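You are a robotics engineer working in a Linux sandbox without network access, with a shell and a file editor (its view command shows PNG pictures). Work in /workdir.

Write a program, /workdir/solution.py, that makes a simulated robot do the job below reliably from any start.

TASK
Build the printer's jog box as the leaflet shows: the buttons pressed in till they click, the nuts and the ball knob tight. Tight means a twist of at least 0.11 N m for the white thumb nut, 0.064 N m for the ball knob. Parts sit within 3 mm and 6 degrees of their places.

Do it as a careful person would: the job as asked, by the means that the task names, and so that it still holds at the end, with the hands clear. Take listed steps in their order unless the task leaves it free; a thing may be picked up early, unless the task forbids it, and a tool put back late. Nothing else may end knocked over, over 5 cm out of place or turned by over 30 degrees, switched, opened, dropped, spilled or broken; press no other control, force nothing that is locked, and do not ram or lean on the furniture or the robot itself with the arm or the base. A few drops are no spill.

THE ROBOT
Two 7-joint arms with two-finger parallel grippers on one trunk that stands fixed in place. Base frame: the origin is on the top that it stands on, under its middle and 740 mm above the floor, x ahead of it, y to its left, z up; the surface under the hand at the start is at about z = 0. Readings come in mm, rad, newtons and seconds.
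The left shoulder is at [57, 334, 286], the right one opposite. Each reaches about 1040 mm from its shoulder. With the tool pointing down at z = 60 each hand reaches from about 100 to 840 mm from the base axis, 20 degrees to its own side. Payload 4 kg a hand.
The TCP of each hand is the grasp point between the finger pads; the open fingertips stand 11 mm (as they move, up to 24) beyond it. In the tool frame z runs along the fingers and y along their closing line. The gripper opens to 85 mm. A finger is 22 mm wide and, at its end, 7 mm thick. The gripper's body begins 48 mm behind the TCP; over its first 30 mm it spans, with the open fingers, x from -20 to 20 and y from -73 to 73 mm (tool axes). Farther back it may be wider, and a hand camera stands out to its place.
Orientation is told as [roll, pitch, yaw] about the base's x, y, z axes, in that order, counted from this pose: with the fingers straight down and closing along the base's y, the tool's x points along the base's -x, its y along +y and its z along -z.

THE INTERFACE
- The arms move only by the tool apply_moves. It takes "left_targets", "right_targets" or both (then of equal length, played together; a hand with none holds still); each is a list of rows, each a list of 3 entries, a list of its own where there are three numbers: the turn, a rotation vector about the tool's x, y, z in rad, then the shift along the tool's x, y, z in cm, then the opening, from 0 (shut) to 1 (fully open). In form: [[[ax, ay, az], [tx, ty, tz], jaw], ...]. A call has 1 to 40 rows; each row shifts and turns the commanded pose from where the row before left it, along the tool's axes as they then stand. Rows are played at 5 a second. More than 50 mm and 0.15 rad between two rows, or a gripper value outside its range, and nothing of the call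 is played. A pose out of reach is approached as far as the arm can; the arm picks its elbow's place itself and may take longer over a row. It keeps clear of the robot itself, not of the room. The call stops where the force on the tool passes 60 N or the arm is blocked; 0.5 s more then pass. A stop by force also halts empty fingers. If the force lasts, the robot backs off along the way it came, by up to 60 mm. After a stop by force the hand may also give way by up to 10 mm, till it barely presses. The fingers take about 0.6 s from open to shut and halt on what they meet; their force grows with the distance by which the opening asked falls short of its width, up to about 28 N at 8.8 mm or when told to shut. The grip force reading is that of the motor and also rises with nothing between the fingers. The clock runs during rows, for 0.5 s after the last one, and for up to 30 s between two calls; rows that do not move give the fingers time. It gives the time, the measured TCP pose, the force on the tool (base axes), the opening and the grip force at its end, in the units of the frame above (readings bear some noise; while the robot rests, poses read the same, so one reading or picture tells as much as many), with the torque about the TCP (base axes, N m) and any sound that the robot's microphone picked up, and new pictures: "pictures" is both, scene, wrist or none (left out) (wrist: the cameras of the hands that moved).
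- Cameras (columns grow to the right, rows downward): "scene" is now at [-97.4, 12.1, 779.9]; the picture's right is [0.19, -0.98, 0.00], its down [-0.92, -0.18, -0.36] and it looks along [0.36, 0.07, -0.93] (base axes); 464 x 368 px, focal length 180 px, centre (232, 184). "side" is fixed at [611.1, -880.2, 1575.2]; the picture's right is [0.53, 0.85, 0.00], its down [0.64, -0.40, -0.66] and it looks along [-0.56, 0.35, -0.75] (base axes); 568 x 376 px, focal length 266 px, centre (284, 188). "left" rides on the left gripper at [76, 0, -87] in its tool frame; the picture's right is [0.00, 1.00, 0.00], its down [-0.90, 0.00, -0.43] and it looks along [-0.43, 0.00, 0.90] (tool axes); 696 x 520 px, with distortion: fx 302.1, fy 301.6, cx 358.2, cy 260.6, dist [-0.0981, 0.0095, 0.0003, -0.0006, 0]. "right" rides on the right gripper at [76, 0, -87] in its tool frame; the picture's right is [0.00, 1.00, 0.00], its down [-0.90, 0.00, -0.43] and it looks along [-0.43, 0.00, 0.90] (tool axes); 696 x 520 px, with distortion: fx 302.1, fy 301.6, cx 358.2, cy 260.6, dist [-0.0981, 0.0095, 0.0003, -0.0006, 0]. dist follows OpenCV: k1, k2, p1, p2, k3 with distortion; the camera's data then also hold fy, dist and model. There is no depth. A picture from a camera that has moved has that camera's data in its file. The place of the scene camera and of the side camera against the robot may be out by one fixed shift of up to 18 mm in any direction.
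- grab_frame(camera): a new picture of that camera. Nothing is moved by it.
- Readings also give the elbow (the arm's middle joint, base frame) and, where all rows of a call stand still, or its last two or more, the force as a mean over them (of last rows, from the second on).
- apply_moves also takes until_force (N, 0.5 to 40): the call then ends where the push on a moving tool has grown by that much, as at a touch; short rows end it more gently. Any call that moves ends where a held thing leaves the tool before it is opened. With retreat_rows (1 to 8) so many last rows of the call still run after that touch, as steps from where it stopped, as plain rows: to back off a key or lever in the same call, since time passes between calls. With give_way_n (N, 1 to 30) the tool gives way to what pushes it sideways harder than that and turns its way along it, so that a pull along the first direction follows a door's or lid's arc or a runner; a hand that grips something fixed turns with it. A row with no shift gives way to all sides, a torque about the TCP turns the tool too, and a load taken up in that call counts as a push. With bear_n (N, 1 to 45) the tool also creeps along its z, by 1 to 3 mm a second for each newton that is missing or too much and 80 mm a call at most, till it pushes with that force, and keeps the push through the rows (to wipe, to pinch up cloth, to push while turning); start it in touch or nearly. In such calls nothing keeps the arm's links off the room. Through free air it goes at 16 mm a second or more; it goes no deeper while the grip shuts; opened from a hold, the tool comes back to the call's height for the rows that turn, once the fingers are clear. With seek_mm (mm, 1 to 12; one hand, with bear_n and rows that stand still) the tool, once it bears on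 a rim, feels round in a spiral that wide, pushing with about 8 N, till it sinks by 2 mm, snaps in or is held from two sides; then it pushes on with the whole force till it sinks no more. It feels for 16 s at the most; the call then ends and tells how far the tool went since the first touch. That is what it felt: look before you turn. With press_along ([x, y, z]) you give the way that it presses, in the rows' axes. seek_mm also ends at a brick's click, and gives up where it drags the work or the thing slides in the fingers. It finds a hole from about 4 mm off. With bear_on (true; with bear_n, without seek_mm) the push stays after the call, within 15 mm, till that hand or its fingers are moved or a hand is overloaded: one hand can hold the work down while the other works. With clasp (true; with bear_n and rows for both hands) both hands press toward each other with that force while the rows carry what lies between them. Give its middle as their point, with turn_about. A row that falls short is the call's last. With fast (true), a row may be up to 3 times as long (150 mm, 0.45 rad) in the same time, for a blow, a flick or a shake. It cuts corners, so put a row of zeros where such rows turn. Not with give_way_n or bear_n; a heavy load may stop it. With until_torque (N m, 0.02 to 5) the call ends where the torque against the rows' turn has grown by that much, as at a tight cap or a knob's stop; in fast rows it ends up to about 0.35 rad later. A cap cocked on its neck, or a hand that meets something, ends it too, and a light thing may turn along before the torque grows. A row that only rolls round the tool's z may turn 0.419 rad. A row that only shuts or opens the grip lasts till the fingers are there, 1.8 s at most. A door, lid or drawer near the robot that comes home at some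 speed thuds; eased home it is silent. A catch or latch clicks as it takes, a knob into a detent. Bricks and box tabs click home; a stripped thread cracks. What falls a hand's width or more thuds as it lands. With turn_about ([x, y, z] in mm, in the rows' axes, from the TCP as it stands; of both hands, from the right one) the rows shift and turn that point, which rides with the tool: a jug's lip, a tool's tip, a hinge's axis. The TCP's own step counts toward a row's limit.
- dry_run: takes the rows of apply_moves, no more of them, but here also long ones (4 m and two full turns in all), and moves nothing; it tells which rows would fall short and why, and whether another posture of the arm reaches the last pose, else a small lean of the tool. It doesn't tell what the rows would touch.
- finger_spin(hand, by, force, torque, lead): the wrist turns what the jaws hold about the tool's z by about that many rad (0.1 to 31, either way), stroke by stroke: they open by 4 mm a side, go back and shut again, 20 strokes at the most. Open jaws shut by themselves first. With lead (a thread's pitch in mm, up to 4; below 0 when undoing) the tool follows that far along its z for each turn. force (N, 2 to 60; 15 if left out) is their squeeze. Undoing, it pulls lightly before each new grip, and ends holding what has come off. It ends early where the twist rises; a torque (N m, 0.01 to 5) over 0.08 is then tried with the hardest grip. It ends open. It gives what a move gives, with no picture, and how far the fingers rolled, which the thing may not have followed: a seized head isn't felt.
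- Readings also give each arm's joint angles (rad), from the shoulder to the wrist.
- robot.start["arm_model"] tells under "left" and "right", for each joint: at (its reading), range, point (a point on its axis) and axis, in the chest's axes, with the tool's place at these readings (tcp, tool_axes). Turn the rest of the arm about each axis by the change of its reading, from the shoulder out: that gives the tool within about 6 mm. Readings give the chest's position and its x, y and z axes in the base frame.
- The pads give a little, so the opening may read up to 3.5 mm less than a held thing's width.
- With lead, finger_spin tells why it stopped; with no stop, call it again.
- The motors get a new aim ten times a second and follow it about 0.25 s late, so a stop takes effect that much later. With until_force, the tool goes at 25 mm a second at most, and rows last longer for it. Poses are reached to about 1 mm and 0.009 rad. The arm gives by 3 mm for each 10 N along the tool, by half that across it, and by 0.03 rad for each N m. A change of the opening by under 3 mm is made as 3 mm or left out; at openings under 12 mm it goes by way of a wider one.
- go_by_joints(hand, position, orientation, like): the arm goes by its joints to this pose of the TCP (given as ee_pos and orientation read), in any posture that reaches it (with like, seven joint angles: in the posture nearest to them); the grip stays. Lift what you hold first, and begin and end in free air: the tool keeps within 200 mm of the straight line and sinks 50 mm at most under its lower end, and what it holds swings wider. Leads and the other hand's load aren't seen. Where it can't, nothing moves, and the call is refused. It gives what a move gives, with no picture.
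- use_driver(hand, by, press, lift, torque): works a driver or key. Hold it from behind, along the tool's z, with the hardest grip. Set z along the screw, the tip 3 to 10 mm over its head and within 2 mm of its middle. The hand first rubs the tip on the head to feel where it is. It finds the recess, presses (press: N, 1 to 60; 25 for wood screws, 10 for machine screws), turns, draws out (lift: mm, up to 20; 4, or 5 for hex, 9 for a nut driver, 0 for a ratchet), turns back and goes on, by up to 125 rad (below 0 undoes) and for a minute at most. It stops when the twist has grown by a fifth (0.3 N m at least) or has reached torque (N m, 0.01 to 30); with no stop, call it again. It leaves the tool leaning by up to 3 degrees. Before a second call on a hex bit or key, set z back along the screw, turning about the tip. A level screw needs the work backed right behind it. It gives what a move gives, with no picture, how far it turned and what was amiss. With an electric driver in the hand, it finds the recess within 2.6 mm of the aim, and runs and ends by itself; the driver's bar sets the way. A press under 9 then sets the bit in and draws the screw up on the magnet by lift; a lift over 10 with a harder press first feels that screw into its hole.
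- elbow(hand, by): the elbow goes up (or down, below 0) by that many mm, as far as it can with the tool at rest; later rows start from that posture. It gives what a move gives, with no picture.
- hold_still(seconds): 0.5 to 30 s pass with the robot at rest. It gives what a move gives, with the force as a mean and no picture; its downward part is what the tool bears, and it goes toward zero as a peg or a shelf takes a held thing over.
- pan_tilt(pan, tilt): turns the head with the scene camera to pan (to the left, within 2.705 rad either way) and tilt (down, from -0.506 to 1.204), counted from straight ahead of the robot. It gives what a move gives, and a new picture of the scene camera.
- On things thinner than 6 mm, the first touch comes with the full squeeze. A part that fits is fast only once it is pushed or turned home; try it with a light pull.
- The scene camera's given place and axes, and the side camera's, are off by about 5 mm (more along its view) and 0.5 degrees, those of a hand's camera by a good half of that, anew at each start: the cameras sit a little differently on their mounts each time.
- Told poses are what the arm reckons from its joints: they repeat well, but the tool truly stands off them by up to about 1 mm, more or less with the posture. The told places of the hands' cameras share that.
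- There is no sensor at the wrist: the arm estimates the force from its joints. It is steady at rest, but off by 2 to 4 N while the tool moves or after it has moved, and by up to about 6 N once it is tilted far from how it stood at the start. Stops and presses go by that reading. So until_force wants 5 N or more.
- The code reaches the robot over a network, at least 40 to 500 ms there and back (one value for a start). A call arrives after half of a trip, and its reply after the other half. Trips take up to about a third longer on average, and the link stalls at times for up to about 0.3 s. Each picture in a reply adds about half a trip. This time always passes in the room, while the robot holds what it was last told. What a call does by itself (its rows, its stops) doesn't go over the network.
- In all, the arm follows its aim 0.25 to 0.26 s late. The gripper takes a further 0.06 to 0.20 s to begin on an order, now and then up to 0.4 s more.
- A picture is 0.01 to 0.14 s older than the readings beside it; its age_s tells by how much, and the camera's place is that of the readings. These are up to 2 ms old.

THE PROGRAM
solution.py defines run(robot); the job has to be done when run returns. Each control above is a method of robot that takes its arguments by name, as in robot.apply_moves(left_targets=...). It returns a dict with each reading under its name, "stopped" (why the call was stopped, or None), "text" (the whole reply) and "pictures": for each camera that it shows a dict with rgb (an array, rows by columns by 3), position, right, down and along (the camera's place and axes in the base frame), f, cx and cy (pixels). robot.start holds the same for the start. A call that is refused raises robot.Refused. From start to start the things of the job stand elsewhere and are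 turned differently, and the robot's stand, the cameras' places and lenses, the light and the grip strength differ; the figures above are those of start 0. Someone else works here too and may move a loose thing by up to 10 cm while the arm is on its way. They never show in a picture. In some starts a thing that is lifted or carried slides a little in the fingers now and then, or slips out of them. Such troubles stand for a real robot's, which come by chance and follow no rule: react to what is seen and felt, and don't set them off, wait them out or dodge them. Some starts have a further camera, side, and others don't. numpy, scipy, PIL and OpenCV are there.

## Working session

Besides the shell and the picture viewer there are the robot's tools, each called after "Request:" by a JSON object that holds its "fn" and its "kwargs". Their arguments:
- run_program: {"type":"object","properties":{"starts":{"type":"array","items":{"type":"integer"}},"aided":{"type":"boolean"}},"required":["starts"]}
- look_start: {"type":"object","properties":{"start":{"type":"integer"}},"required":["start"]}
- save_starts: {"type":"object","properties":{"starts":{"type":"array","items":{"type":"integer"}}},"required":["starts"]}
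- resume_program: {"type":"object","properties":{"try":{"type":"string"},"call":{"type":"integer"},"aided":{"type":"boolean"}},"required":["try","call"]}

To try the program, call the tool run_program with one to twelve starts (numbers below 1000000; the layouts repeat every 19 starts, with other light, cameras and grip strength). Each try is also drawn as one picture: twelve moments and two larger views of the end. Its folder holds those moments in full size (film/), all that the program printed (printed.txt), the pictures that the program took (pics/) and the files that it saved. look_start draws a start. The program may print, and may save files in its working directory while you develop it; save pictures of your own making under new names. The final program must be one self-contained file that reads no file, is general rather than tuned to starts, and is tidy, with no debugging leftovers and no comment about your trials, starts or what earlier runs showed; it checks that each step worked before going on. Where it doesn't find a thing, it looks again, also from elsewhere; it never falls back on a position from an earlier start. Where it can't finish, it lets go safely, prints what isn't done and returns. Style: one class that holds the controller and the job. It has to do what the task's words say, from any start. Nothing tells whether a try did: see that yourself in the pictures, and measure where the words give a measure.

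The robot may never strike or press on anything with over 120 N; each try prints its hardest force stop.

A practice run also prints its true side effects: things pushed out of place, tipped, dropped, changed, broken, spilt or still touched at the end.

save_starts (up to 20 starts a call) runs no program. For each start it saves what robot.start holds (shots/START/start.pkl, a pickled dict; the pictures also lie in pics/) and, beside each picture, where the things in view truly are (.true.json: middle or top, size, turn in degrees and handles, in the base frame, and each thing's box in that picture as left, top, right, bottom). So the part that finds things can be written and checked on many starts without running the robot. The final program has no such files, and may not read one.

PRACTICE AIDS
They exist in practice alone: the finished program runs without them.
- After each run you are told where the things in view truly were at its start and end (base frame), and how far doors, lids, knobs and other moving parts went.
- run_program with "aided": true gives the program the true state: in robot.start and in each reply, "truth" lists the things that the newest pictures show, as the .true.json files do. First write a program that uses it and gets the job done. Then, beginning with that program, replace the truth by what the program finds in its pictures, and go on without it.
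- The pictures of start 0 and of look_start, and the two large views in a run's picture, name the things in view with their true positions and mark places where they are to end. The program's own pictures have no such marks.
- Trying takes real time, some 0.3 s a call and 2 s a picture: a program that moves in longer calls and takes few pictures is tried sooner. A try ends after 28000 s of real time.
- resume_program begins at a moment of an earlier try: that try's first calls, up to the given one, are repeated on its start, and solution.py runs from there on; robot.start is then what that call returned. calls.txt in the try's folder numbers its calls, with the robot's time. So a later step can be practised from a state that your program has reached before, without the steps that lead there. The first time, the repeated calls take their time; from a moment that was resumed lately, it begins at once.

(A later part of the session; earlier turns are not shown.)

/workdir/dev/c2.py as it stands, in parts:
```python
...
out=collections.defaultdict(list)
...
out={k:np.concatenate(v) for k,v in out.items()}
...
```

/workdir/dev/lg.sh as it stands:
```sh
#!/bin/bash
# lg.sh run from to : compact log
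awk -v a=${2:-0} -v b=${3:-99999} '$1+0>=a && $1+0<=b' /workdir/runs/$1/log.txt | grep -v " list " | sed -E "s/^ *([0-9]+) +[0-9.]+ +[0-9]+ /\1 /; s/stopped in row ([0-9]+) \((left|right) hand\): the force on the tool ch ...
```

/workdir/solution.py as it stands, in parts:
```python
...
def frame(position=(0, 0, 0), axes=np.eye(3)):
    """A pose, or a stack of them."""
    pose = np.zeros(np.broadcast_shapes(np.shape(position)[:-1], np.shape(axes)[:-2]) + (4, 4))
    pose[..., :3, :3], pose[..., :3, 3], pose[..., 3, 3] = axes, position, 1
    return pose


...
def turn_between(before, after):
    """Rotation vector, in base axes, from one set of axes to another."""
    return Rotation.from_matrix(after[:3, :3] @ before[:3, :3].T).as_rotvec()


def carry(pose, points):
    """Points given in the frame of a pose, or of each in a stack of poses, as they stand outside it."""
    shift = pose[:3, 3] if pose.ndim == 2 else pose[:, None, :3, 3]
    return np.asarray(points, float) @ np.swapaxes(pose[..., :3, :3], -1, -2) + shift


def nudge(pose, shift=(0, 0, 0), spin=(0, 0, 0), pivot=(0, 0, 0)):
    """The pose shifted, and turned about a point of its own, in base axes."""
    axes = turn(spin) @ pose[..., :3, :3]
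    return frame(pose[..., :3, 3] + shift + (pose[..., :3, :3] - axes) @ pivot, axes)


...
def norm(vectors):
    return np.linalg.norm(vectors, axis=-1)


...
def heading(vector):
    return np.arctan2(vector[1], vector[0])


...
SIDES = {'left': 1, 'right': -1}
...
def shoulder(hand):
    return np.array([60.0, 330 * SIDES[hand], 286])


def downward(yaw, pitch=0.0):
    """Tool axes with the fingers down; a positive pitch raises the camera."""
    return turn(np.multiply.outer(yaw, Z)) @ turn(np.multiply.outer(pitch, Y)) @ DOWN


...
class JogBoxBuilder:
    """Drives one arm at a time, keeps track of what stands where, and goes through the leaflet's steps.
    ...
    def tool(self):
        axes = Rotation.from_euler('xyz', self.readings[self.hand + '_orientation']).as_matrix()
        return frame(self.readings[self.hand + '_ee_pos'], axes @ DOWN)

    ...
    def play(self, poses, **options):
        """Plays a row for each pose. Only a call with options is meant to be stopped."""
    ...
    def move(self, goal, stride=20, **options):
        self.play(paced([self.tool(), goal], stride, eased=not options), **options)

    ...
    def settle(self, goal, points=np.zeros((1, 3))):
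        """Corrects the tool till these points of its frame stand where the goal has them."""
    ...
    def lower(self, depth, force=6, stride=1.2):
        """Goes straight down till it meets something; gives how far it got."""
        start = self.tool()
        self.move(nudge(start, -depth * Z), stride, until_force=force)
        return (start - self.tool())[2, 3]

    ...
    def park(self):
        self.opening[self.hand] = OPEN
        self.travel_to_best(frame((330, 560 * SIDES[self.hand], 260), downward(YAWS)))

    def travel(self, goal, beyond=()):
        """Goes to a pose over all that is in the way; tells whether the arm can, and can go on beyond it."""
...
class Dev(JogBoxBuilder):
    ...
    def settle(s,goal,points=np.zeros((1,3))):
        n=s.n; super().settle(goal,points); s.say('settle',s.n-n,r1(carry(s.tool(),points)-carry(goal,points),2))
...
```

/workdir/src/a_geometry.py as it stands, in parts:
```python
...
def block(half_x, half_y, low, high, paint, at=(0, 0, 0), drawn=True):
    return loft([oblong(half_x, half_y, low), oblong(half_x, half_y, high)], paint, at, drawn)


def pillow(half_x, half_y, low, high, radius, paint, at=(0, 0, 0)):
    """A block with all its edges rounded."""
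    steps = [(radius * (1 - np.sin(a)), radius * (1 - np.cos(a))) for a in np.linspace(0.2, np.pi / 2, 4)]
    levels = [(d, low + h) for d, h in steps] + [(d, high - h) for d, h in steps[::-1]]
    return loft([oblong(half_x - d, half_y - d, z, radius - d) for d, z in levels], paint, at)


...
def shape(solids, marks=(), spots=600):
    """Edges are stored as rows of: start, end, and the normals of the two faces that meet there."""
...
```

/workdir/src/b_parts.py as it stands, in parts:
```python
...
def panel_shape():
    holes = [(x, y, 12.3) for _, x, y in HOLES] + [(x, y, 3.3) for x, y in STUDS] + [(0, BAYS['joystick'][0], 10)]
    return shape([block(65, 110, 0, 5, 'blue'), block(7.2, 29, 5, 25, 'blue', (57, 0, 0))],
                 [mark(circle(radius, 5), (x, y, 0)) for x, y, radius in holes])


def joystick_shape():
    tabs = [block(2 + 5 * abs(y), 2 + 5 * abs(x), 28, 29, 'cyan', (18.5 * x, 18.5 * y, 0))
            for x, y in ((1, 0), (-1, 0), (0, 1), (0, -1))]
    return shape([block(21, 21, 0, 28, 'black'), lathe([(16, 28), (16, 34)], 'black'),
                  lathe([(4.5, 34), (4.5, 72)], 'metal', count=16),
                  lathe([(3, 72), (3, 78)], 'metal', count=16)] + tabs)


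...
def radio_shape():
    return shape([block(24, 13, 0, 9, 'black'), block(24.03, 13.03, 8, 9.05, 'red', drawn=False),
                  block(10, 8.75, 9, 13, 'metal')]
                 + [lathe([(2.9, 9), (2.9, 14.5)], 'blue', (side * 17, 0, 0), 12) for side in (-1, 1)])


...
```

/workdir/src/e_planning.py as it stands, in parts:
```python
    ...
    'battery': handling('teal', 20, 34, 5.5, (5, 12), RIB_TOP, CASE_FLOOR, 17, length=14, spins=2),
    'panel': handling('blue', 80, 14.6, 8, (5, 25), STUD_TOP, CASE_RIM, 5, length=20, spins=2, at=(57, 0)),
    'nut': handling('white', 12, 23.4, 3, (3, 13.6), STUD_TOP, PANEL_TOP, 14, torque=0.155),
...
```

```bash
cd /workdir && for r in 010_start0 010_start15; do echo "## $r"; W=190 dev/lg.sh $r 50 260 | grep -E "STEP|case|held|mv|settle|press|SETBACK|grasped" | head -64; done
```

```text
## 010_start0
54 l ==== STEP 0 radio
69 l settle 6 [[-0.46,0.2,-0.61]]
70 l mv 3 uf8 [156.5,436.2,27.7] [-0.002,-0.527,-1.683] F [-0.2,2.6,1.2] w 39.6 
72 l grasped radio [154.9,423.9,7.2] tilt 0 yaw -96.6 | TRUE d[-0.1,-1.1,-14.8] tilt 0 yaw 83.0 z[15.0,29.0] w 25.9
75 l mv 9 uf6 [241.8,-60.2,35.8] [0.0,-0.525,2.618] F [1.5,1.4,4.2] w 25.9 STOP9 
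91 l settle 5 [[0.27,-0.04,0.0]]
92 l mv 3 uf8 [230.7,-53.6,35.6] [0.002,0.0,2.62] F [1.0,0.5,2.3] w 39.6 
94 l grasped radio [231.7,-53.6,15.2] tilt 0 yaw 149.8 | TRUE d[0.7,0.4,-13.8] tilt 0 yaw -30.0 z[22.0,36.0] w 25.9
97 l case [340.67,100.61,7.81] moved [-0.08,0.27]  0.2 | TRUE d[0.7,0.6,0.5] tilt 0 yaw 0.0 z[8.0,65.0]
97 l held radio [341.2,36.7,37.7] tilt 0 yaw 179.8 | TRUE d[1.2,0.7,0.7] tilt 0 yaw 0.0 z[31.0,44.0] slid [0.48,0.13,0.01] [0.0,1.0,3.0]
98 l settle 1 [[-0.01,0.01,0.08]]
99 l mv 9 uf6 [340.9,36.6,43.5] [-0.005,-0.004,-3.133] F [0.4,1.8,3.8] w 25.9 STOP9 
104 l mv 12 uf8 [340.4,36.6,49.1] [0.002,0.005,-3.133] F [0.4,1.2,2.3] w 0.0 STOP12 
105 l press radio -0.2 False
105 l ==== STEP 1 battery
122 r settle 6 [[-0.13,0.13,0.55]]
123 r mv 3 uf8 [206.5,296.0,36.3] [-0.002,0.0,-1.515] F [-0.8,-1.2,1.4] w 48.1 
125 r grasped battery [206.2,296.3,16.2] tilt 0 yaw 93.1 | TRUE d[0.2,-1.7,-14.8] tilt 0 yaw -87.0 z[23.0,40.0] w 34.0
128 r case [339.95,99.64,8.2] moved [-0.72,-0.97]  0.1 | TRUE d[-0.0,-0.4,0.5] tilt 0 yaw 0.0 z[8.0,65.0]
128 r held battery [340.9,92.6,39.9] tilt 0 yaw 0.4 | TRUE d[-0.1,-0.4,-0.1] tilt 0 yaw 180.0 z[32.0,49.0] slid [0.38,0.36,0.0] [0.0,-3.0,0.0]
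134 r settle 6 [[-0.4,0.34,0.01]]
135 r mv 10 uf6 [339.5,91.7,43.4] [0.002,0.0,3.14] F [0.3,-0.4,2.6] w 34.0 STOP10 
140 r mv 12 uf8 [340.2,92.2,52.8] [0.002,0.0,3.14] F [-0.9,-2.2,3.2] w 0.0 STOP11 
141 r press battery -0.5 False
141 r ==== STEP 2 joystick
156 r settle 2 [[-0.02,0.13,0.55]]
157 r mv 3 uf8 [267.0,335.4,45.9] [-0.002,0.0,-1.879] F [-0.3,-2.3,1.7] w 55.9 
159 r grasped joystick [267.0,335.2,46.5] tilt 0 yaw 72.5 | TRUE d[-0.0,-0.8,-14.5] tilt 0 yaw 163.0 z[22.0,100.0] w 42.2
162 r case [340.22,99.72,8.19] moved [0.27,0.08]  -0.0 | TRUE d[0.2,-0.3,0.5] tilt 0 yaw 0.0 z[8.0,65.0]
162 r held joystick [340.2,158.2,69.9] tilt 1 yaw 90.1 | TRUE d[0.2,-0.8,-0.1] tilt 0 yaw 180.0 z[31.0,109.0] slid [-1.4,0.13,-0.0] [1.0,-10.0,-0.0]
163 r settle 1 [[-0.01,0.17,-0.13]]
164 r mv 12 uf6 [339.9,161.3,58.1] [0.002,0.012,-1.571] F [-1.7,-1.4,1.0] w 42.2 STOP7 
165 r case [340.07,99.85,7.95] moved [-0.15,0.13]  -0.0 | TRUE d[0.1,-0.1,0.5] tilt 0 yaw 0.0 z[8.0,65.0]
165 r held joystick [340.0,161.0,59.2] tilt 1 yaw 90.1 | TRUE d[-0.0,0.0,0.2] tilt 1 yaw 180.0 z[20.0,98.0] slid [0.5,-0.13,0.0] [1.0,-14.0,-3.0]
167 r settle 1 [[0.12,-0.23,0.04]]
168 r mv 12 uf6 [340.7,160.5,50.8] [0.0,0.019,-1.571] F [0.0,-2.0,1.2] w 42.2 STOP11 
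173 r mv 12 uf8 [340.3,160.4,113.7] [0.004,0.002,-1.571] F [-1.0,-0.8,2.7] w 0.0 STOP11 
174 r press joystick -0.6 False
174 r ==== STEP 3 panel
191 l settle 6 [[-0.61,0.15,-0.2]]
192 l mv 3 uf8 [464.3,350.2,52.4] [-0.002,0.004,-1.569] F [0.6,0.8,2.9] w 28.5 
194 l grasped panel [407.0,350.4,32.3] tilt 0 yaw 0.2 | TRUE d[-2.0,0.4,-15.7] tilt 0 yaw 0.0 z[35.0,60.0] w 14.8
197 l case [340.09,100.66,8.07] moved [0.02,0.81]  0.2 | TRUE d[0.1,0.7,0.5] tilt 0 yaw 0.0 z[8.0,65.0]
197 l held panel [311.9,97.7,113.8] tilt 0 yaw 0.1 | TRUE d[-1.1,-2.3,6.8] tilt 2 yaw 0.0 z[91.0,122.0] slid [-2.17,-0.06,-0.01] [1.0,-4.0,-5.0]
204 l settle 6 [[0.38,0.78,-0.66],[-0.72,0.18,-1.18]]
205 l mv 12 uf6 [397.1,104.3,93.0] [0.0,0.0,-1.566] F [0.7,0.1,2.0] w 15.2 STOP8 
206 l SETBACK RuntimeError: the case is not where it was
209 l mv 10 uf6 [468.4,351.3,58.7] [0.003,0.005,-1.585] F [0.2,2.2,4.3] w 14.8 STOP5 
226 l settle 6 [[0.51,-0.27,-0.15]]
227 l mv 3 uf8 [470.1,352.1,51.6] [0.004,0.0,-1.586] F [-0.2,0.6,2.3] w 28.9 
229 l grasped panel [413.4,352.2,32.0] tilt 0 yaw -0.7 | TRUE d[-1.6,0.2,-15.0] tilt 0 yaw -1.0 z[34.0,60.0] w 14.8
232 l SETBACK RuntimeError: the case is not where it was
235 l mv 9 uf6 [467.0,349.4,51.9] [0.002,0.0,-1.576] F [-0.7,0.3,1.2] w 14.8 STOP9 
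252 l settle 6 [[-0.41,0.38,-0.2]]
253 l mv 3 uf8 [469.4,348.8,51.4] [-0.002,-0.007,-1.577] F [0.2,0.9,2.4] w 28.5 
255 l grasped panel [411.4,349.2,32.0] tilt 0 yaw -0.2 | TRUE d[-2.6,0.2,-16.0] tilt 0 yaw 0.0 z[35.0,60.0] w 14.8
258 l case [340.29,100.76,8.03] moved [0.2,0.1]  0.3 | TRUE d[0.3,-2.2,0.5] tilt 0 yaw 1.0 z[8.0,65.0]
258 l held panel [313.8,100.2,113.1] tilt 0 yaw 0.4 | TRUE d[0.8,0.2,0.1] tilt 0 yaw 0.0 z[100.0,127.0] slid [0.43,1.94,0.08] [-7.0,4.0,-1.0]
## 010_start15
54 l ==== STEP 0 radio
69 l settle 6 [[-0.36,-0.22,-0.2]]
70 l mv 3 uf8 [228.4,430.7,36.1] [0.002,-0.353,2.817] F [1.2,-3.1,-2.0] w 39.6 
72 l grasped radio [220.3,433.1,15.7] tilt 0 yaw 161.4 | TRUE d[-0.7,0.1,-13.3] tilt 0 yaw 161.0 z[23.0,36.0] w 26.0
75 l mv 10 uf6 [234.5,-61.1,36.4] [0.004,-0.346,2.1] F [-0.1,-2.5,1.2] w 26.0 STOP10 
92 l settle 6 [[-0.79,-0.2,0.45]]
93 l mv 3 uf8 [230.0,-54.7,36.3] [-0.004,-0.002,2.098] F [0.0,-2.2,0.3] w 40.8 
95 l grasped radio [230.1,-54.4,15.9] tilt 0 yaw 120.3 | TRUE d[-0.9,0.6,-14.1] tilt 0 yaw 120.0 z[23.0,37.0] w 26.0
98 l case [339.58,100.23,8.67] moved [0.0,-0.34]  0.1 | TRUE d[-0.4,0.2,0.5] tilt 0 yaw 0.0 z[8.0,65.0]
98 l held radio [339.3,36.7,38.0] tilt 0 yaw 180.0 | TRUE d[-0.7,-0.3,1.0] tilt 1 yaw 180.0 z[30.0,44.0] slid [-0.15,-0.26,-0.01] [0.0,10.0,-5.0]
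102 l settle 4 [[-0.26,-0.02,-0.21]]
103 l mv 9 uf6 [339.8,35.7,43.7] [-0.002,-0.002,-3.138] F [0.1,0.5,2.0] w 26.0 
108 l mv 11 uf8 [340.3,35.7,49.5] [0.0,-0.005,-3.14] F [-0.9,-0.7,1.9] w 0.0 STOP11 
109 l press radio 0.2 False
109 l ==== STEP 1 battery
129 l settle 6 [[-0.27,-0.23,0.08]]
130 l mv 3 uf8 [180.0,246.0,32.2] [0.529,0.792,-1.162] F [-0.5,-1.8,-0.4] w 47.9 
132 l grasped battery [186.2,259.3,14.2] tilt 21 yaw -89.1 | TRUE d[0.2,0.3,-14.8] tilt 20 yaw 91.0 z[16.0,43.0] w 34.0
135 l mv 10 uf6 [242.5,-97.9,36.1] [0.002,0.873,0.002] F [0.4,-3.1,1.0] w 34.0 STOP10 
152 l settle 6 [[-0.01,0.29,0.06]]
153 l mv 3 uf8 [229.5,-97.1,36.4] [0.005,0.0,-0.01] F [0.7,-2.4,-0.4] w 48.5 
155 l grasped battery [229.8,-97.2,16.7] tilt 0 yaw 179.3 | TRUE d[-0.2,-0.2,-15.3] tilt 0 yaw 179.0 z[23.0,41.0] w 34.0
158 l case [340.26,100.95,8.08] moved [0.68,0.72]  0.2 | TRUE d[0.3,1.0,0.5] tilt 0 yaw 0.0 z[8.0,65.0]
158 l held battery [339.3,92.2,39.1] tilt 1 yaw 180.0 | TRUE d[0.3,0.2,0.1] tilt 0 yaw 180.0 z[30.0,47.0] slid [0.5,0.44,0.01] [0.0,9.0,-1.0]
161 l settle 3 [[-0.12,-0.07,0.11]]
162 l mv 10 uf6 [340.0,92.6,43.4] [-0.002,-0.009,-0.004] F [0.6,-1.7,1.4] w 34.0 STOP9 
167 l mv 12 uf8 [340.1,93.1,52.7] [-0.002,0.0,0.005] F [0.2,-2.4,0.0] w 0.0 STOP12 
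168 l press battery -0.6 False
168 l ==== STEP 2 joystick
181 r settle 2 [[-0.21,0.09,0.12]]
182 r mv 3 uf8 [246.2,253.7,47.5] [0.004,0.0,-1.58] F [1.1,1.0,1.0] w 55.9 
184 r grasped joystick [246.7,254.2,47.3] tilt 0 yaw -90.3 | TRUE d[0.7,-0.8,-14.7] tilt 0 yaw 1.0 z[23.0,101.0] w 42.8
187 r case [339.95,100.47,8.02] moved [-0.31,-0.48]  -0.1 | TRUE d[-0.1,0.5,0.5] tilt 0 yaw 0.0 z[8.0,65.0]
187 r held joystick [340.2,161.0,70.0] tilt 1 yaw -90.1 | TRUE d[0.2,1.0,1.0] tilt 0 yaw 2.0 z[30.0,108.0] slid [0.17,0.07,0.0] [0.0,-13.0,1.0]
188 r settle 1 [[-0.02,0.19,0.1]]
189 r mv 12 uf6 [340.4,160.3,59.7] [0.0,0.017,-1.569] F [1.2,0.0,0.7] w 42.3 STOP6 
190 r case [339.71,100.32,7.9] moved [-0.24,-0.15]  -0.1 | TRUE d[-0.3,0.3,0.5] tilt 0 yaw 0.0 z[8.0,65.0]
190 r held joystick [340.4,160.9,59.0] tilt 1 yaw -90.0 | TRUE d[-0.6,0.9,-0.0] tilt 0 yaw 1.0 z[20.0,98.0] slid [-0.04,-0.09,0.01] [0.0,15.0,-0.0]
197 r settle 6 [[-0.36,-0.57,-0.42]]
198 r mv 12 uf6 [339.8,160.0,59.2] [-0.002,-0.002,-1.571] F [0.2,0.0,0.9] w 42.3 STOP8 
199 r case [339.8,100.41,7.94] moved [0.1,0.09]  -0.2 | TRUE d[-0.2,0.4,0.5] tilt 0 yaw 0.0 z[8.0,65.0]
199 r held joystick [340.2,161.1,58.9] tilt 1 yaw -90.1 | TRUE d[0.2,1.1,0.9] tilt 2 yaw 1.0 z[19.0,98.0] slid [1.0,0.41,0.0] [1.0,12.0,1.0]
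206 r settle 6 [[0.88,-0.51,0.24]]
207 r mv 12 uf6 [340.3,159.0,59.3] [0.0,-0.011,-1.571] F [-0.3,-0.9,1.7] w 42.3 STOP6 
208 r mv 2 {'bear_n': 10,'seek_mm': 4} [337.2,161.2,51.9] [0.009,0.003,-1.57] F [1.0,0.3,-0.1] w 42.0 stopped in row 2 (right hand): it sank and bears again,or is held from two the right too
213 r mv 12 uf8 [339.5,160.0,113.6] [0.0,-0.005,-1.571] F [-1.0,0.1,2.6] w 0.0 STOP12 
214 r press joystick -0.7 False
214 r ==== STEP 3 panel
231 l settle 6 [[-0.22,-0.42,0.56]]
232 l mv 3 uf8 [463.1,350.7,52.0] [-0.003,0.001,1.566] F [0.3,-1.6,1.4] w 28.1 
234 l grasped panel [406.2,350.5,32.8] tilt 0 yaw 0.0 | TRUE d[-2.8,0.5,-14.2] tilt 0 yaw 0.0 z[34.0,60.0] w 14.8
237 l case [338.57,100.99,7.87] moved [-1.23,0.58]  0.2 | TRUE d[-0.4,1.0,0.5] tilt 0 yaw 1.0 z[8.0,65.0]
237 l held panel [311.1,101.6,113.7] tilt 0 yaw -0.6 | TRUE d[-0.9,0.6,-0.3] tilt 0 yaw -1.0 z[101.0,127.0] slid [-0.19,-0.65,0.0] [1.0,-0.0,1.0]
244 l settle 6 [[-0.25,-0.78,0.47],[0.2,-0.54,0.37]]
245 l mv 13 uf6 [394.8,100.7,86.5] [0.0,0.002,1.576] F [0.0,-1.3,0.3] w 14.8 STOP13 
250 l mv 12 uf8 [330.9,125.9,99.4] [-0.004,0.004,1.578] F [2.2,-1.4,0.2] w 14.8 STOP3 
251 l press panel 16.1 False
255 l mv 12 uf8 [330.9,125.9,99.4] [0.002,-0.005,1.578] F [1.8,-2.5,2.4] w 14.8 STOP3 
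256 l press panel 16.1 False
256 l SETBACK RuntimeError: it stands 16.1 mm off its seat
```

```bash
cd /workdir && ls runs/010_start0 | head -30; ls runs/010_start0/pics | head; du -sh runs; df -h /workdir | tail -1; tail -5 runs/010_start0/printed.txt
```

```text
calls.txt
film
film.png
log.txt
pics
printed.txt
solution.py
step00.pkl
step01.pkl
step02.pkl
step03.pkl
v0005.pkl
v0008.pkl
v0011.pkl
v0014.pkl
v0019.pkl
v0022.pkl
v0025.pkl
v0028.pkl
v0031.pkl
v0034.pkl
v0037.pkl
v0040.pkl
v0045.pkl
v0048.pkl
v0051.pkl
v0054.pkl
v0057.pkl
v0060.pkl
v0063.pkl
000_left.json
000_left.png
000_right.json
000_right.png
000_scene.json
000_scene.png
000_side.json
000_side.png
006_left.json
006_left.png
832M	runs
/dev/vda        252G  2.4G   79G   3% /
    ~~~~~~~~~~~~~~~^^^^^^^^^^
  File "solution.py", line 1479, in do_step
    raise RuntimeError(f'the {kind} could not be fitted')
RuntimeError: the panel could not be fitted
```

```bash
cd /workdir
cat > dev/x1.py <<'E'


def run(robot):
    J=JogBoxBuilder(robot); rng=np.random.default_rng(0); out={}
    def err(goal): return (carry(J.tool(),[30*Z])-carry(goal,[30*Z]))[0]
    def fix(goal,gain=1.0):
        t=J.tool(); return nudge(t,-gain*err(goal),gain*turn_between(t,goal),30*Z)
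    for hand in SIDES:
        J.hand=hand
        for k in range(4):
            place=np.array([rng.uniform(260,370),rng.uniform(-100,160),130])
            yaw=np.pi+heading(place-shoulder(hand))+rng.uniform(-1.6,1.6)
            if not J.travel(frame(place+20*Z,downward(yaw))): continue
            for way in ('old','stair','loop','wiggle'):
                goal=frame(place+rng.uniform(-2,2,3),downward(yaw)); J.move(nudge(goal,[1,1,8]*rng.uniform(0.6,1,3)*[rng.choice([-1,1]),rng.choice([-1,1]),1])); es=[]
                if way=='old': J.settle(goal,np.array([30*Z])); es.append(err(goal))
                elif way=='stair':
                    for h in (4.5,3,1.5,0): g=nudge(goal,h*Z); J.play([fix(g)]); es.append(err(g))
                else:
                    for _ in range(3):
                        g=fix(goal)
                        pre=[] if way=='loop' else [nudge(g,[3,3,5]),nudge(g,[-2,-2,7]),nudge(g,[1,1,6])]
                        J.play(pre+[nudge(g,6*Z),nudge(g,5*Z),nudge(g,2.5*Z),nudge(g,1.2*Z),g]); es.append(err(goal))
                J.lower(3); es.append(err(nudge(goal,-3*Z)))
                out.setdefault(way,[]).append(es); print(hand,k,way,np.round(norm(np.array(es)[:,:2]),2),np.round(turn_between(J.tool(),goal)*1e3))
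        J.park()
    for way,e in out.items(): e=np.array(e); print('RMS',way,np.round(np.sqrt((norm(e[...,:2])**2).mean(0)),2),'z',np.round(e[...,2].mean(0),2),np.round(e[...,2].std(0),2))
E
cat src/[a-f]_*.py dev/x1.py > solution.py; python -c "import ast;ast.parse(open('solution.py').read())"
```

```text
(no output)
```

Request:
{"fn": "run_program", "kwargs": {"starts": [0,2], "aided": true}}

```text
start 0: the program ran to its end; ended at 271 s after 202 calls; force stops 0; side effects: none; picture: runs/011_start0/film.png
truly, at the start (base frame, mm): joystick unit middle [267.0, 335.0, 47.0], turned 73.0 degrees; battery block middle [206.0, 297.0, 17.0], turned -177.0 degrees; button panel middle [407.0, 350.0, 33.0], turned -90.0 degrees; dust collar middle [462.0, -331.0, 6.0], turned -13.0 degrees; white thumb nut middle [408.0, -74.0, 15.0], turned 68.0 degrees; white thumb nut middle [452.0, -90.0, 15.0], turned 29.0 degrees; ball knob middle [501.0, -203.0, 15.0], turned 121.0 degrees; white push button middle [144.0, -44.0, 14.0], turned -134.0 degrees; green push button middle [296.0, -309.0, 14.0], turned -59.0 degrees; yellow push button middle [293.0, -135.0, 22.0], turned -49.0 degrees; black push button middle [170.0, -134.0, 14.0], turned -116.0 degrees; black push button middle [62.0, -104.0, 14.0], turned -149.0 degrees; stop button middle [254.0, -218.0, 28.0], turned 22.0 degrees; jog box leaflet middle [616.0, 109.0, 133.0], turned -91.0 degrees; jog box case middle [340.0, 100.0, 36.0], turned -90.0 degrees; jog box parts board middle [340.0, 100.0, 10.0], turned -90.0 degrees
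truly, at the end (base frame, mm): joystick unit middle [267.0, 335.0, 47.0], turned 73.0 degrees; battery block middle [206.0, 297.0, 17.0], turned -177.0 degrees; button panel middle [407.0, 350.0, 33.0], turned -90.0 degrees; dust collar middle [462.0, -331.0, 6.0], turned -13.0 degrees; white thumb nut middle [408.0, -74.0, 15.0], turned 68.0 degrees; white thumb nut middle [452.0, -90.0, 15.0], turned 29.0 degrees; ball knob middle [501.0, -203.0, 15.0], turned 121.0 degrees; white push button middle [144.0, -44.0, 14.0], turned -134.0 degrees; green push button middle [296.0, -309.0, 14.0], turned -59.0 degrees; yellow push button middle [293.0, -135.0, 22.0], turned -49.0 degrees; black push button middle [170.0, -134.0, 14.0], turned -116.0 degrees; black push button middle [62.0, -104.0, 14.0], turned -149.0 degrees; stop button middle [254.0, -218.0, 28.0], turned 22.0 degrees; yellow cloth middle [309.0, -531.0, 21.0], its own corners [[252.0, -595.0, 1.0], [227.0, -528.0, 1.0], [382.0, -540.0, 1.0], [358.0, -645.0, 2.0]], 24% lying open; purple filament reel middle [625.0, -612.0, 99.0], turned -40.0 degrees; yellow filament reel middle [630.0, -620.0, 33.0], turned -90.0 degrees
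left 0 old [0.46 0.39] [ 5. -2.  1.]
left 0 stair [1.34 0.58 0.38 0.54 0.41] [ 5. -2.  1.]
left 0 loop [1.02 0.5  0.16 0.16] [ 1. -6.  1.]
left 0 wiggle [0.45 0.67 0.31 0.5 ] [ 6. -2. -1.]
left 1 old [0.19 0.24] [-1.  3.  2.]
left 1 stair [0.74 0.36 0.66 0.25 0.75] [-7. -7. -7.]
left 1 loop [0.66 0.44 0.35 0.57] [-3. -1. -0.]
left 1 wiggle [0.51 0.34 0.52 0.31] [3. 1. 2.]
left 2 old [0.81 0.08] [ 5.  0. -3.]
left 2 stair [0.76 0.32 0.25 0.34 0.62] [0. 0. 5.]
left 2 loop [0.55 0.36 0.22 0.42] [0. 0. 5.]
left 2 wiggle [1.03 0.32 0.89 0.86] [-2. -2. -4.]
left 3 old [0.12 0.09] [ 5. -2. -3.]
left 3 stair [0.8  0.76 0.77 0.99 0.87] [-5.  1. -1.]
left 3 loop [0.51 0.5  0.25 0.16] [-6.  1. -1.]
left 3 wiggle [0.66 0.49 0.09 0.29] [ 6.  2. -1.]
right 0 old [0.36 0.5 ] [ 2. -3.  2.]
right 0 stair [0.32 0.86 0.66 0.38 0.31] [-9.  5.  2.]
right 0 loop [0.25 0.19 0.73 0.59] [ 6. -1.  2.]
right 0 wiggle [0.25 0.2  0.31 0.43] [ 4. -2. -3.]
right 1 old [0.17 0.35] [-1. -4. -5.]
right 1 stair [0.3  0.33 0.52 0.4  0.3 ] [ 1. -5.  4.]
right 1 loop [0.4  0.4  0.95 0.6 ] [ 2. -2.  0.]
right 1 wiggle [0.66 0.14 0.51 0.6 ] [5. 1. 0.]
right 2 old [0.62 0.66] [-2.  1.  4.]
right 2 stair [0.67 1.   0.78 0.91 0.5 ] [ 5. -2. -1.]
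right 2 loop [0.8  0.73 0.1  0.33] [-4. -4. -0.]
right 2 wiggle [0.48 0.33 0.25 0.28] [ 4. -1. -1.]
right 3 old [0.2 0.2] [-1. -4.  2.]
right 3 stair [0.74 0.55 0.35 0.49 0.41] [-1. -3. -6.]
right 3 loop [0.76 0.8  0.48 0.57] [-2.  7.  2.]
right 3 wiggle [0.36 0.73 0.37 0.34] [ 2. -5.  3.]
RMS old [0.43 0.37] z [0.   0.08] [0.33 0.27]
RMS stair [0.77 0.64 0.58 0.59 0.56] z [-0.36  0.08 -0.04  0.22 -0.06] [0.45 0.55 0.54 0.56 0.39]
RMS loop [0.66 0.52 0.49 0.46] z [-0.1   0.05 -0.09  0.19] [0.48 0.49 0.4  0.54]
RMS wiggle [0.6  0.45 0.46 0.49] z [-0.3   0.25  0.2   0.17] [0.48 0.33 0.29 0.29]

start 2: the program ran to its end; ended at 263 s after 201 calls; force stops 0; side effects: none; picture: runs/011_start2/film.png
truly, at the start (base frame, mm): joystick unit middle [102.0, 180.0, 39.0], turned -114.0 degrees; battery block middle [210.0, 265.0, 17.0], turned -180.0 degrees; radio module middle [209.0, 439.0, 11.0], turned 154.0 degrees; button panel middle [407.0, 300.0, 33.0], turned -90.0 degrees; dust collar middle [469.0, -370.0, 6.0], turned 141.0 degrees; white thumb nut middle [473.0, -82.0, 15.0], turned -85.0 degrees; white thumb nut middle [473.0, 28.0, 15.0], turned 85.0 degrees; ball knob middle [464.0, -203.0, 23.0], turned 162.0 degrees; white push button middle [60.0, -128.0, 14.0], turned -41.0 degrees; green push button middle [238.0, -119.0, 22.0], turned 142.0 degrees; yellow push button middle [211.0, -292.0, 22.0], turned -137.0 degrees; black push button middle [167.0, -85.0, 14.0], turned 116.0 degrees; black push button middle [271.0, -305.0, 22.0], turned -151.0 degrees; stop button middle [211.0, -170.0, 28.0], turned -168.0 degrees; jog box leaflet middle [610.0, -35.0, 133.0], turned -87.0 degrees; jog box case middle [340.0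, 50.0, 36.0], turned -90.0 degrees
truly, at the end (base frame, mm): joystick unit middle [102.0, 180.0, 39.0], turned -114.0 degrees; battery block middle [210.0, 265.0, 17.0], turned -180.0 degrees; radio module middle [209.0, 439.0, 11.0], turned 154.0 degrees; button panel middle [407.0, 300.0, 33.0], turned -90.0 degrees; dust collar middle [469.0, -370.0, 6.0], turned 141.0 degrees; white thumb nut middle [473.0, -82.0, 15.0], turned -85.0 degrees; white thumb nut middle [473.0, 28.0, 15.0], turned 85.0 degrees; ball knob middle [464.0, -203.0, 23.0], turned 162.0 degrees; white push button middle [60.0, -128.0, 14.0], turned -41.0 degrees; green push button middle [238.0, -119.0, 22.0], turned 142.0 degrees; yellow push button middle [211.0, -292.0, 22.0], turned -137.0 degrees; black push button middle [167.0, -85.0, 14.0], turned 116.0 degrees; black push button middle [271.0, -305.0, 22.0], turned -151.0 degrees; stop button middle [211.0, -170.0, 28.0], turned -168.0 degrees; yellow cloth middle [309.0, -581.0, 21.0], its own corners [[252.0, -645.0, 1.0], [227.0, -578.0, 1.0], [382.0, -590.0, 1.0], [358.0, -695.0, 2.0]], 24% lying open; purple filament reel middle [625.0, -662.0, 99.0], turned -40.0 degrees
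left 0 old [0.91 0.3 ] [-1. -1. -3.]
left 0 stair [0.03 0.47 0.55 0.48 0.66] [-4.  0. -3.]
left 0 loop [0.01 0.47 0.13 0.28] [ 3. -0.  6.]
left 0 wiggle [0.13 0.43 0.5  0.3 ] [ 1. -1. -3.]
left 1 old [0.29 0.52] [ 1. -3. -0.]
left 1 stair [0.93 0.53 0.71 0.59 0.57] [-2. -5. -0.]
left 1 loop [0.3  0.29 0.79 0.18] [-2. -5. -0.]
left 1 wiggle [0.23 0.2  0.31 0.41] [-2.  3. -0.]
left 2 old [0.26 0.53] [-0.  2. -0.]
left 2 stair [0.52 0.51 0.72 0.73 0.41] [ 3.  5. -0.]
left 2 loop [0.24 0.19 0.56 0.61] [ 2. -3.  8.]
left 2 wiggle [0.86 0.85 0.4  0.28] [-3. -7. -1.]
left 3 old [0.91 0.12] [ 7. -3. -4.]
left 3 stair [0.23 1.23 0.89 0.74 0.52] [-2. -2.  4.]
left 3 loop [0.41 0.53 0.65 0.11] [-1. -2. -3.]
left 3 wiggle [1.53 0.87 0.23 0.48] [ 5.  3. -1.]
right 0 old [0.31 0.26] [ 4. -1. -3.]
right 0 stair [0.48 0.48 0.2  0.52 0.39] [ 1.  1. -1.]
right 0 loop [0.91 0.18 0.23 0.21] [ 2.  1. -1.]
right 0 wiggle [0.55 0.39 0.13 0.29] [-8. -0.  7.]
right 1 old [0.6  0.45] [ 2. -2.  0.]
right 1 stair [0.63 0.38 0.51 0.86 0.41] [ 2. -2.  0.]
right 1 loop [0.61 0.72 0.28 0.58] [-5. -2.  1.]
right 1 wiggle [0.25 0.53 1.08 1.03] [-7. -2.  0.]
right 2 old [0.38 0.28] [-3. -3. -0.]
right 2 stair [0.56 0.2  0.27 0.07 0.2 ] [-1.  6. -0.]
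right 2 loop [0.66 0.51 0.09 0.31] [-1. -3. -0.]
right 2 wiggle [0.5  0.36 0.28 0.28] [-1.  5. -0.]
right 3 old [0.25 0.11] [ 4.  4. -0.]
right 3 stair [0.08 0.31 0.38 1.1  0.49] [4. 3. 1.]
right 3 loop [0.55 0.12 0.58 0.69] [-3.  2.  1.]
right 3 wiggle [0.84 0.16 0.84 0.92] [-1.  2.  1.]
RMS old [0.55 0.36] z [ 0.24 -0.16] [0.24 0.25]
RMS stair [0.52 0.59 0.58 0.7  0.47] z [-0.12 -0.01  0.03 -0.01  0.07] [0.32 0.46 0.55 0.62 0.37]
RMS loop [0.53 0.43 0.48 0.42] z [-0.16 -0.    0.05  0.27] [0.27 0.37 0.27 0.36]
RMS wiggle [0.75 0.53 0.56 0.57] z [ 0.01 -0.14 -0.09  0.05] [0.32 0.27 0.31 0.34]
```

```bash
cd /workdir && rm -rf runs/011* && python - <<'E'
import re
p='src/b_parts.py'; s=open(p).read()
s=s.replace("return shape([block(65, 110, 0, 5, 'blue'), block(7.2, 29, 5, 25, 'blue', (57, 0, 0))],","return shape([block(65, 110, 0, 5, 'blue'), pillow(7.3, 29, 2, 24.6, 2, 'blue', (55.6, 0, 0))],")
s=s.replace("tabs = [block(2 + 5 * abs(y), 2 + 5 * abs(x), 28, 29, 'cyan'","tabs = [block(2 + 5 * abs(y), 2 + 5 * abs(x), 27, 28.3, 'cyan'")
s=s.replace("shape([block(21, 21, 0, 28, 'black'), lathe","shape([pillow(21, 21, 0, 28, 1.5, 'black'), lathe")
s=s.replace("""shape([block(24, 13, 0, 9, 'black'), block(24.03, 13.03, 8, 9.05, 'red', drawn=False),
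                  block(10, 8.75, 9, 13, 'metal')]""","""shape([block(23.8, 12.8, 0, 9, 'black'), block(23.83, 12.83, 8, 9.05, 'red', drawn=False),
                  block(10, 8, 9, 13, 'metal')]""")
open(p,'w').write(s)
p='src/e_planning.py'; s=open(p).read()
s=s.replace("at=(57, 0)","at=(55.6, 0)")
open(p,'w').write(s)
E
cd dev; ls /tmp/mounts.pkl; time python h2.py joystick radio battery panel button 2>&1 | tail -60
```

```text
/tmp/mounts.pkl
joystick 8 free dz 0.08 +- 0.39
   x 16.5 28.3 n 209 dout,dz [0.02 0.74] mad 0.19 corr -0.65
   x 20.4 27.7 n 66 dout,dz [-0.24 -0.3 ] mad 0.18 corr 0.93
   x 20.5 28.3 n 316 dout,dz [ 0.03 -0.08] mad 0.27 corr -0.18
   x 20.8 0.8 n 338 dout,dz [-0.03  0.21] mad 0.24 corr -0.94
   x 20.8 27.2 n 208 dout,dz [ 0.07 -0.48] mad 0.34 corr 0.91
   x 21.0 1.5 n 104 dout,dz [ 0.09 -0.06] mad 0.69 corr -0.57
   x 7.0 28.3 n 162 dout,dz [0.01 0.51] mad 0.22 corr -0.17
   y 16.5 28.3 n 205 dout,dz [-0.11  0.7 ] mad 0.37 corr -0.75
   y 20.4 27.7 n 93 dout,dz [-0.17 -0.54] mad 0.23 corr 0.95
   y 20.5 28.3 n 306 dout,dz [-0.01 -0.27] mad 0.42 corr -0.37
   y 20.8 0.8 n 375 dout,dz [-0.56 -0.4 ] mad 0.36 corr -0.95
   y 20.8 27.2 n 155 dout,dz [-0.03 -0.18] mad 0.26 corr 0.95
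   y 21.0 1.5 n 82 dout,dz [-0.04  0.06] mad 0.30 corr -0.72
   y 7.0 28.3 n 167 dout,dz [0.05 0.57] mad 0.46 corr -0.10
radio 11 free dz 0.27 +- 0.60
   x 10.0 13.0 n 665 dout,dz [-0.06  0.3 ] mad 0.31 corr 0.14
   x 10.0 9.0 n 306 dout,dz [-0.25  0.69] mad 0.36 corr -0.79
   x 23.8 0.0 n 466 dout,dz [-0.09 -0.06] mad 0.20 corr -0.87
   x 23.8 9.0 n 1007 dout,dz [-0.19  0.29] mad 0.38 corr 0.00
   y 12.8 0.0 n 957 dout,dz [-0.07 -0.17] mad 0.21 corr -0.86
   y 12.8 9.0 n 1898 dout,dz [-0.16  0.08] mad 0.29 corr -0.03
   y 8.0 13.0 n 809 dout,dz [-0.05 -0.07] mad 0.34 corr -0.04
   y 8.0 9.0 n 397 dout,dz [-0.41  0.32] mad 0.23 corr -0.83
battery 13 free dz -0.11 +- 0.40
   x 21.1 16.0 n 101 dout,dz [0.21 0.01] mad 0.27 corr 0.97
   x 22.5 14.2 n 222 dout,dz [-0.21  0.23] mad 0.27 corr 0.94
   x 22.5 2.8 n 216 dout,dz [-0.48 -0.61] mad 0.31 corr -0.92
   x 23.0 5.0 n 65 dout,dz [-0.87  0.17] mad 0.20 corr -0.33
   y 0.0 12.0 n 131 dout,dz [ 0.   -0.29] mad 0.96 corr 0.00
   y 0.5 14.2 n 160 dout,dz [0.28 0.22] mad 0.21 corr -0.94
   y 1.9 16.0 n 212 dout,dz [-0.06  0.1 ] mad 0.26 corr -0.99
   y 15.1 16.0 n 196 dout,dz [0.08 0.05] mad 0.25 corr 0.99
   y 16.5 14.2 n 254 dout,dz [-0.3   0.59] mad 0.20 corr 0.95
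   y 16.5 2.8 n 274 dout,dz [-0.48 -0.65] mad 0.26 corr -0.92
   y 17.0 12.0 n 80 dout,dz [-0.14  0.3 ] mad 0.42 corr 0.74
   y 17.0 5.0 n 275 dout,dz [-0.33  0.1 ] mad 0.92 corr -0.63
panel 11 free dz -0.32 +- 0.26
   x 62.7 23.5 n 195 dout,dz [0.22 0.04] mad 0.23 corr 0.86
   x 65.0 0.0 n 947 dout,dz [-0.34 -0.28] mad 0.27 corr -0.87
   x 65.0 5.0 n 3074 dout,dz [-0.  -0.2] mad 0.18 corr 0.23
   y 110.0 0.0 n 878 dout,dz [-0.19  1.71] mad 0.17 corr -0.80
   y 110.0 5.0 n 2024 dout,dz [ 0.04 -0.39] mad 0.18 corr 0.38
button 22 free dz 0.32 +- 0.56
   r 10.0 side n 116 dout,dz [ 0.05 -0.  ] mad 0.78 corr -0.00
   r 10.0 23.3 n 1235 dout,dz [0.09 0.65] mad 0.37 corr -0.86
   r 10.0 27.0 n 2415 dout,dz [-0.04  0.24] mad 0.53 corr -0.12
   r 11.5 side n 500 dout,dz [ 0.07 -0.  ] mad 0.40 corr -0.00
   r 11.5 0.0 n 1300 dout,dz [0.1 0.7] mad 0.34 corr -0.85
   r 14.0 side n 281 dout,dz [-0.2 -0. ] mad 0.38 corr -0.00
   r 14.0 18.5 n 1111 dout,dz [-0.41 -0.47] mad 0.58 corr -0.79
   r 14.0 23.3 n 3280 dout,dz [ 0.03 -0.25] mad 0.35 corr 0.06
real	0m16.062s
user	0m24.777s
sys	0m3.042s
```

```bash
cd /workdir && grep -n "finger_spin" -B6 -A4 dev/e5.py | cut -c1-220 | head -60; grep -n -i "roll\|twist" runs/006_start0/printed.txt | cut -c1-420 | head -12
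```

```text
1-def run(robot):
2-    b=B(robot); h='right'; b.v=False; pi=np.pi; C=np.array([345,94.])
3-    def spin(tag,**k):
4:        r=robot.finger_spin(hand=h,**k); b.last=r; b.sync(h); b.jaw[h]=r[h+'_grip_width']/85; say(r,h,tag); return r
5-    b.go(h,[400,-150,200],rot(-pi/2))
6-    b.look(h,[*C,59],-pi/2+0.0,0,200); b.snap(h,'p0')
7-    for k,(n,s) in enumerate([((408,-74),C+[51,-96]),((452,-90),C+[-51,96])]):
8-        yaw=-pi/2 if k==0 else pi/2+0.3
6:spin t 300.0 [396.5, -2.0, 89.0] [0.007, -0.004, 0.345] F [-0.2, -1.4, 0.0] M [0.14, -0.05, 0.12] w 35.5 0.0 | fingers rolled: 16.93 | strokes: 6
20:spin t 370.4 [395.5, -2.3, 87.8] [-0.004, -0.005, 0.344] F [-0.4, -1.6, -0.5] M [0.15, -0.18, 0.16] w 35.5 0.1 | fingers rolled: 15.708 | strokes: 6
34:spin t 392.9 [394.6, -2.3, 87.8] [-0.005, -0.002, 2.299] F [-0.6, -1.1, -1.4] M [0.14, -0.1, 0.09] w 35.5 0.0 | fingers rolled: 1.065 | strokes: 3 | stopped: the twist at the wrist rose to the torque asked for
53:spin t 486.6 [294.6, 191.0, 87.9] [0.01, -0.007, 0.995] F [-0.4, -2.7, -0.3] M [0.53, -0.09, 0.1] w 35.5 0.0 | fingers rolled: 16.581 | strokes: 6
67:spin t 557.0 [294.5, 191.5, 85.7] [0.0, -0.01, 0.993] F [-0.4, -2.7, -1.5] M [0.37, -0.2, 0.27] w 35.5 0.0 | fingers rolled: 15.708 | strokes: 6
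81:spin t 579.5 [293.9, 191.5, 85.6] [-0.01, 0.002, 2.712] F [0.0, -1.0, -0.8] M [0.15, 0.05, -0.02] w 35.5 0.2 | fingers rolled: 1.239 | strokes: 3 | stopped: the twist at the wrist rose to the torque asked for
157:spin t 790.1 [343.9, 153.8, 116.7] [-0.012, -0.012, 0.882] F [0.8, -1.5, 0.2] M [0.34, 0.09, 0.0] w 48.8 0.1 | fingers rolled: 16.406 | strokes: 6
159:spin t 849.8 [341.7, 154.4, 117.9] [-0.017, -0.011, 0.873] F [-1.3, -1.9, -1.1] M [0.09, -0.31, 0.07] w 48.5 0.1 | fingers rolled: 12.566 | strokes: 5
161:spin t 888.8 [342.6, 153.8, 117.5] [-0.01, 0.021, 3.086] F [0.2, -2.5, -0.1] M [0.23, 0.14, 0.21] w 48.8 0.1 | fingers rolled: 4.712 | strokes: 4 | stopped: the twist at the wrist rose to the torque asked for
```

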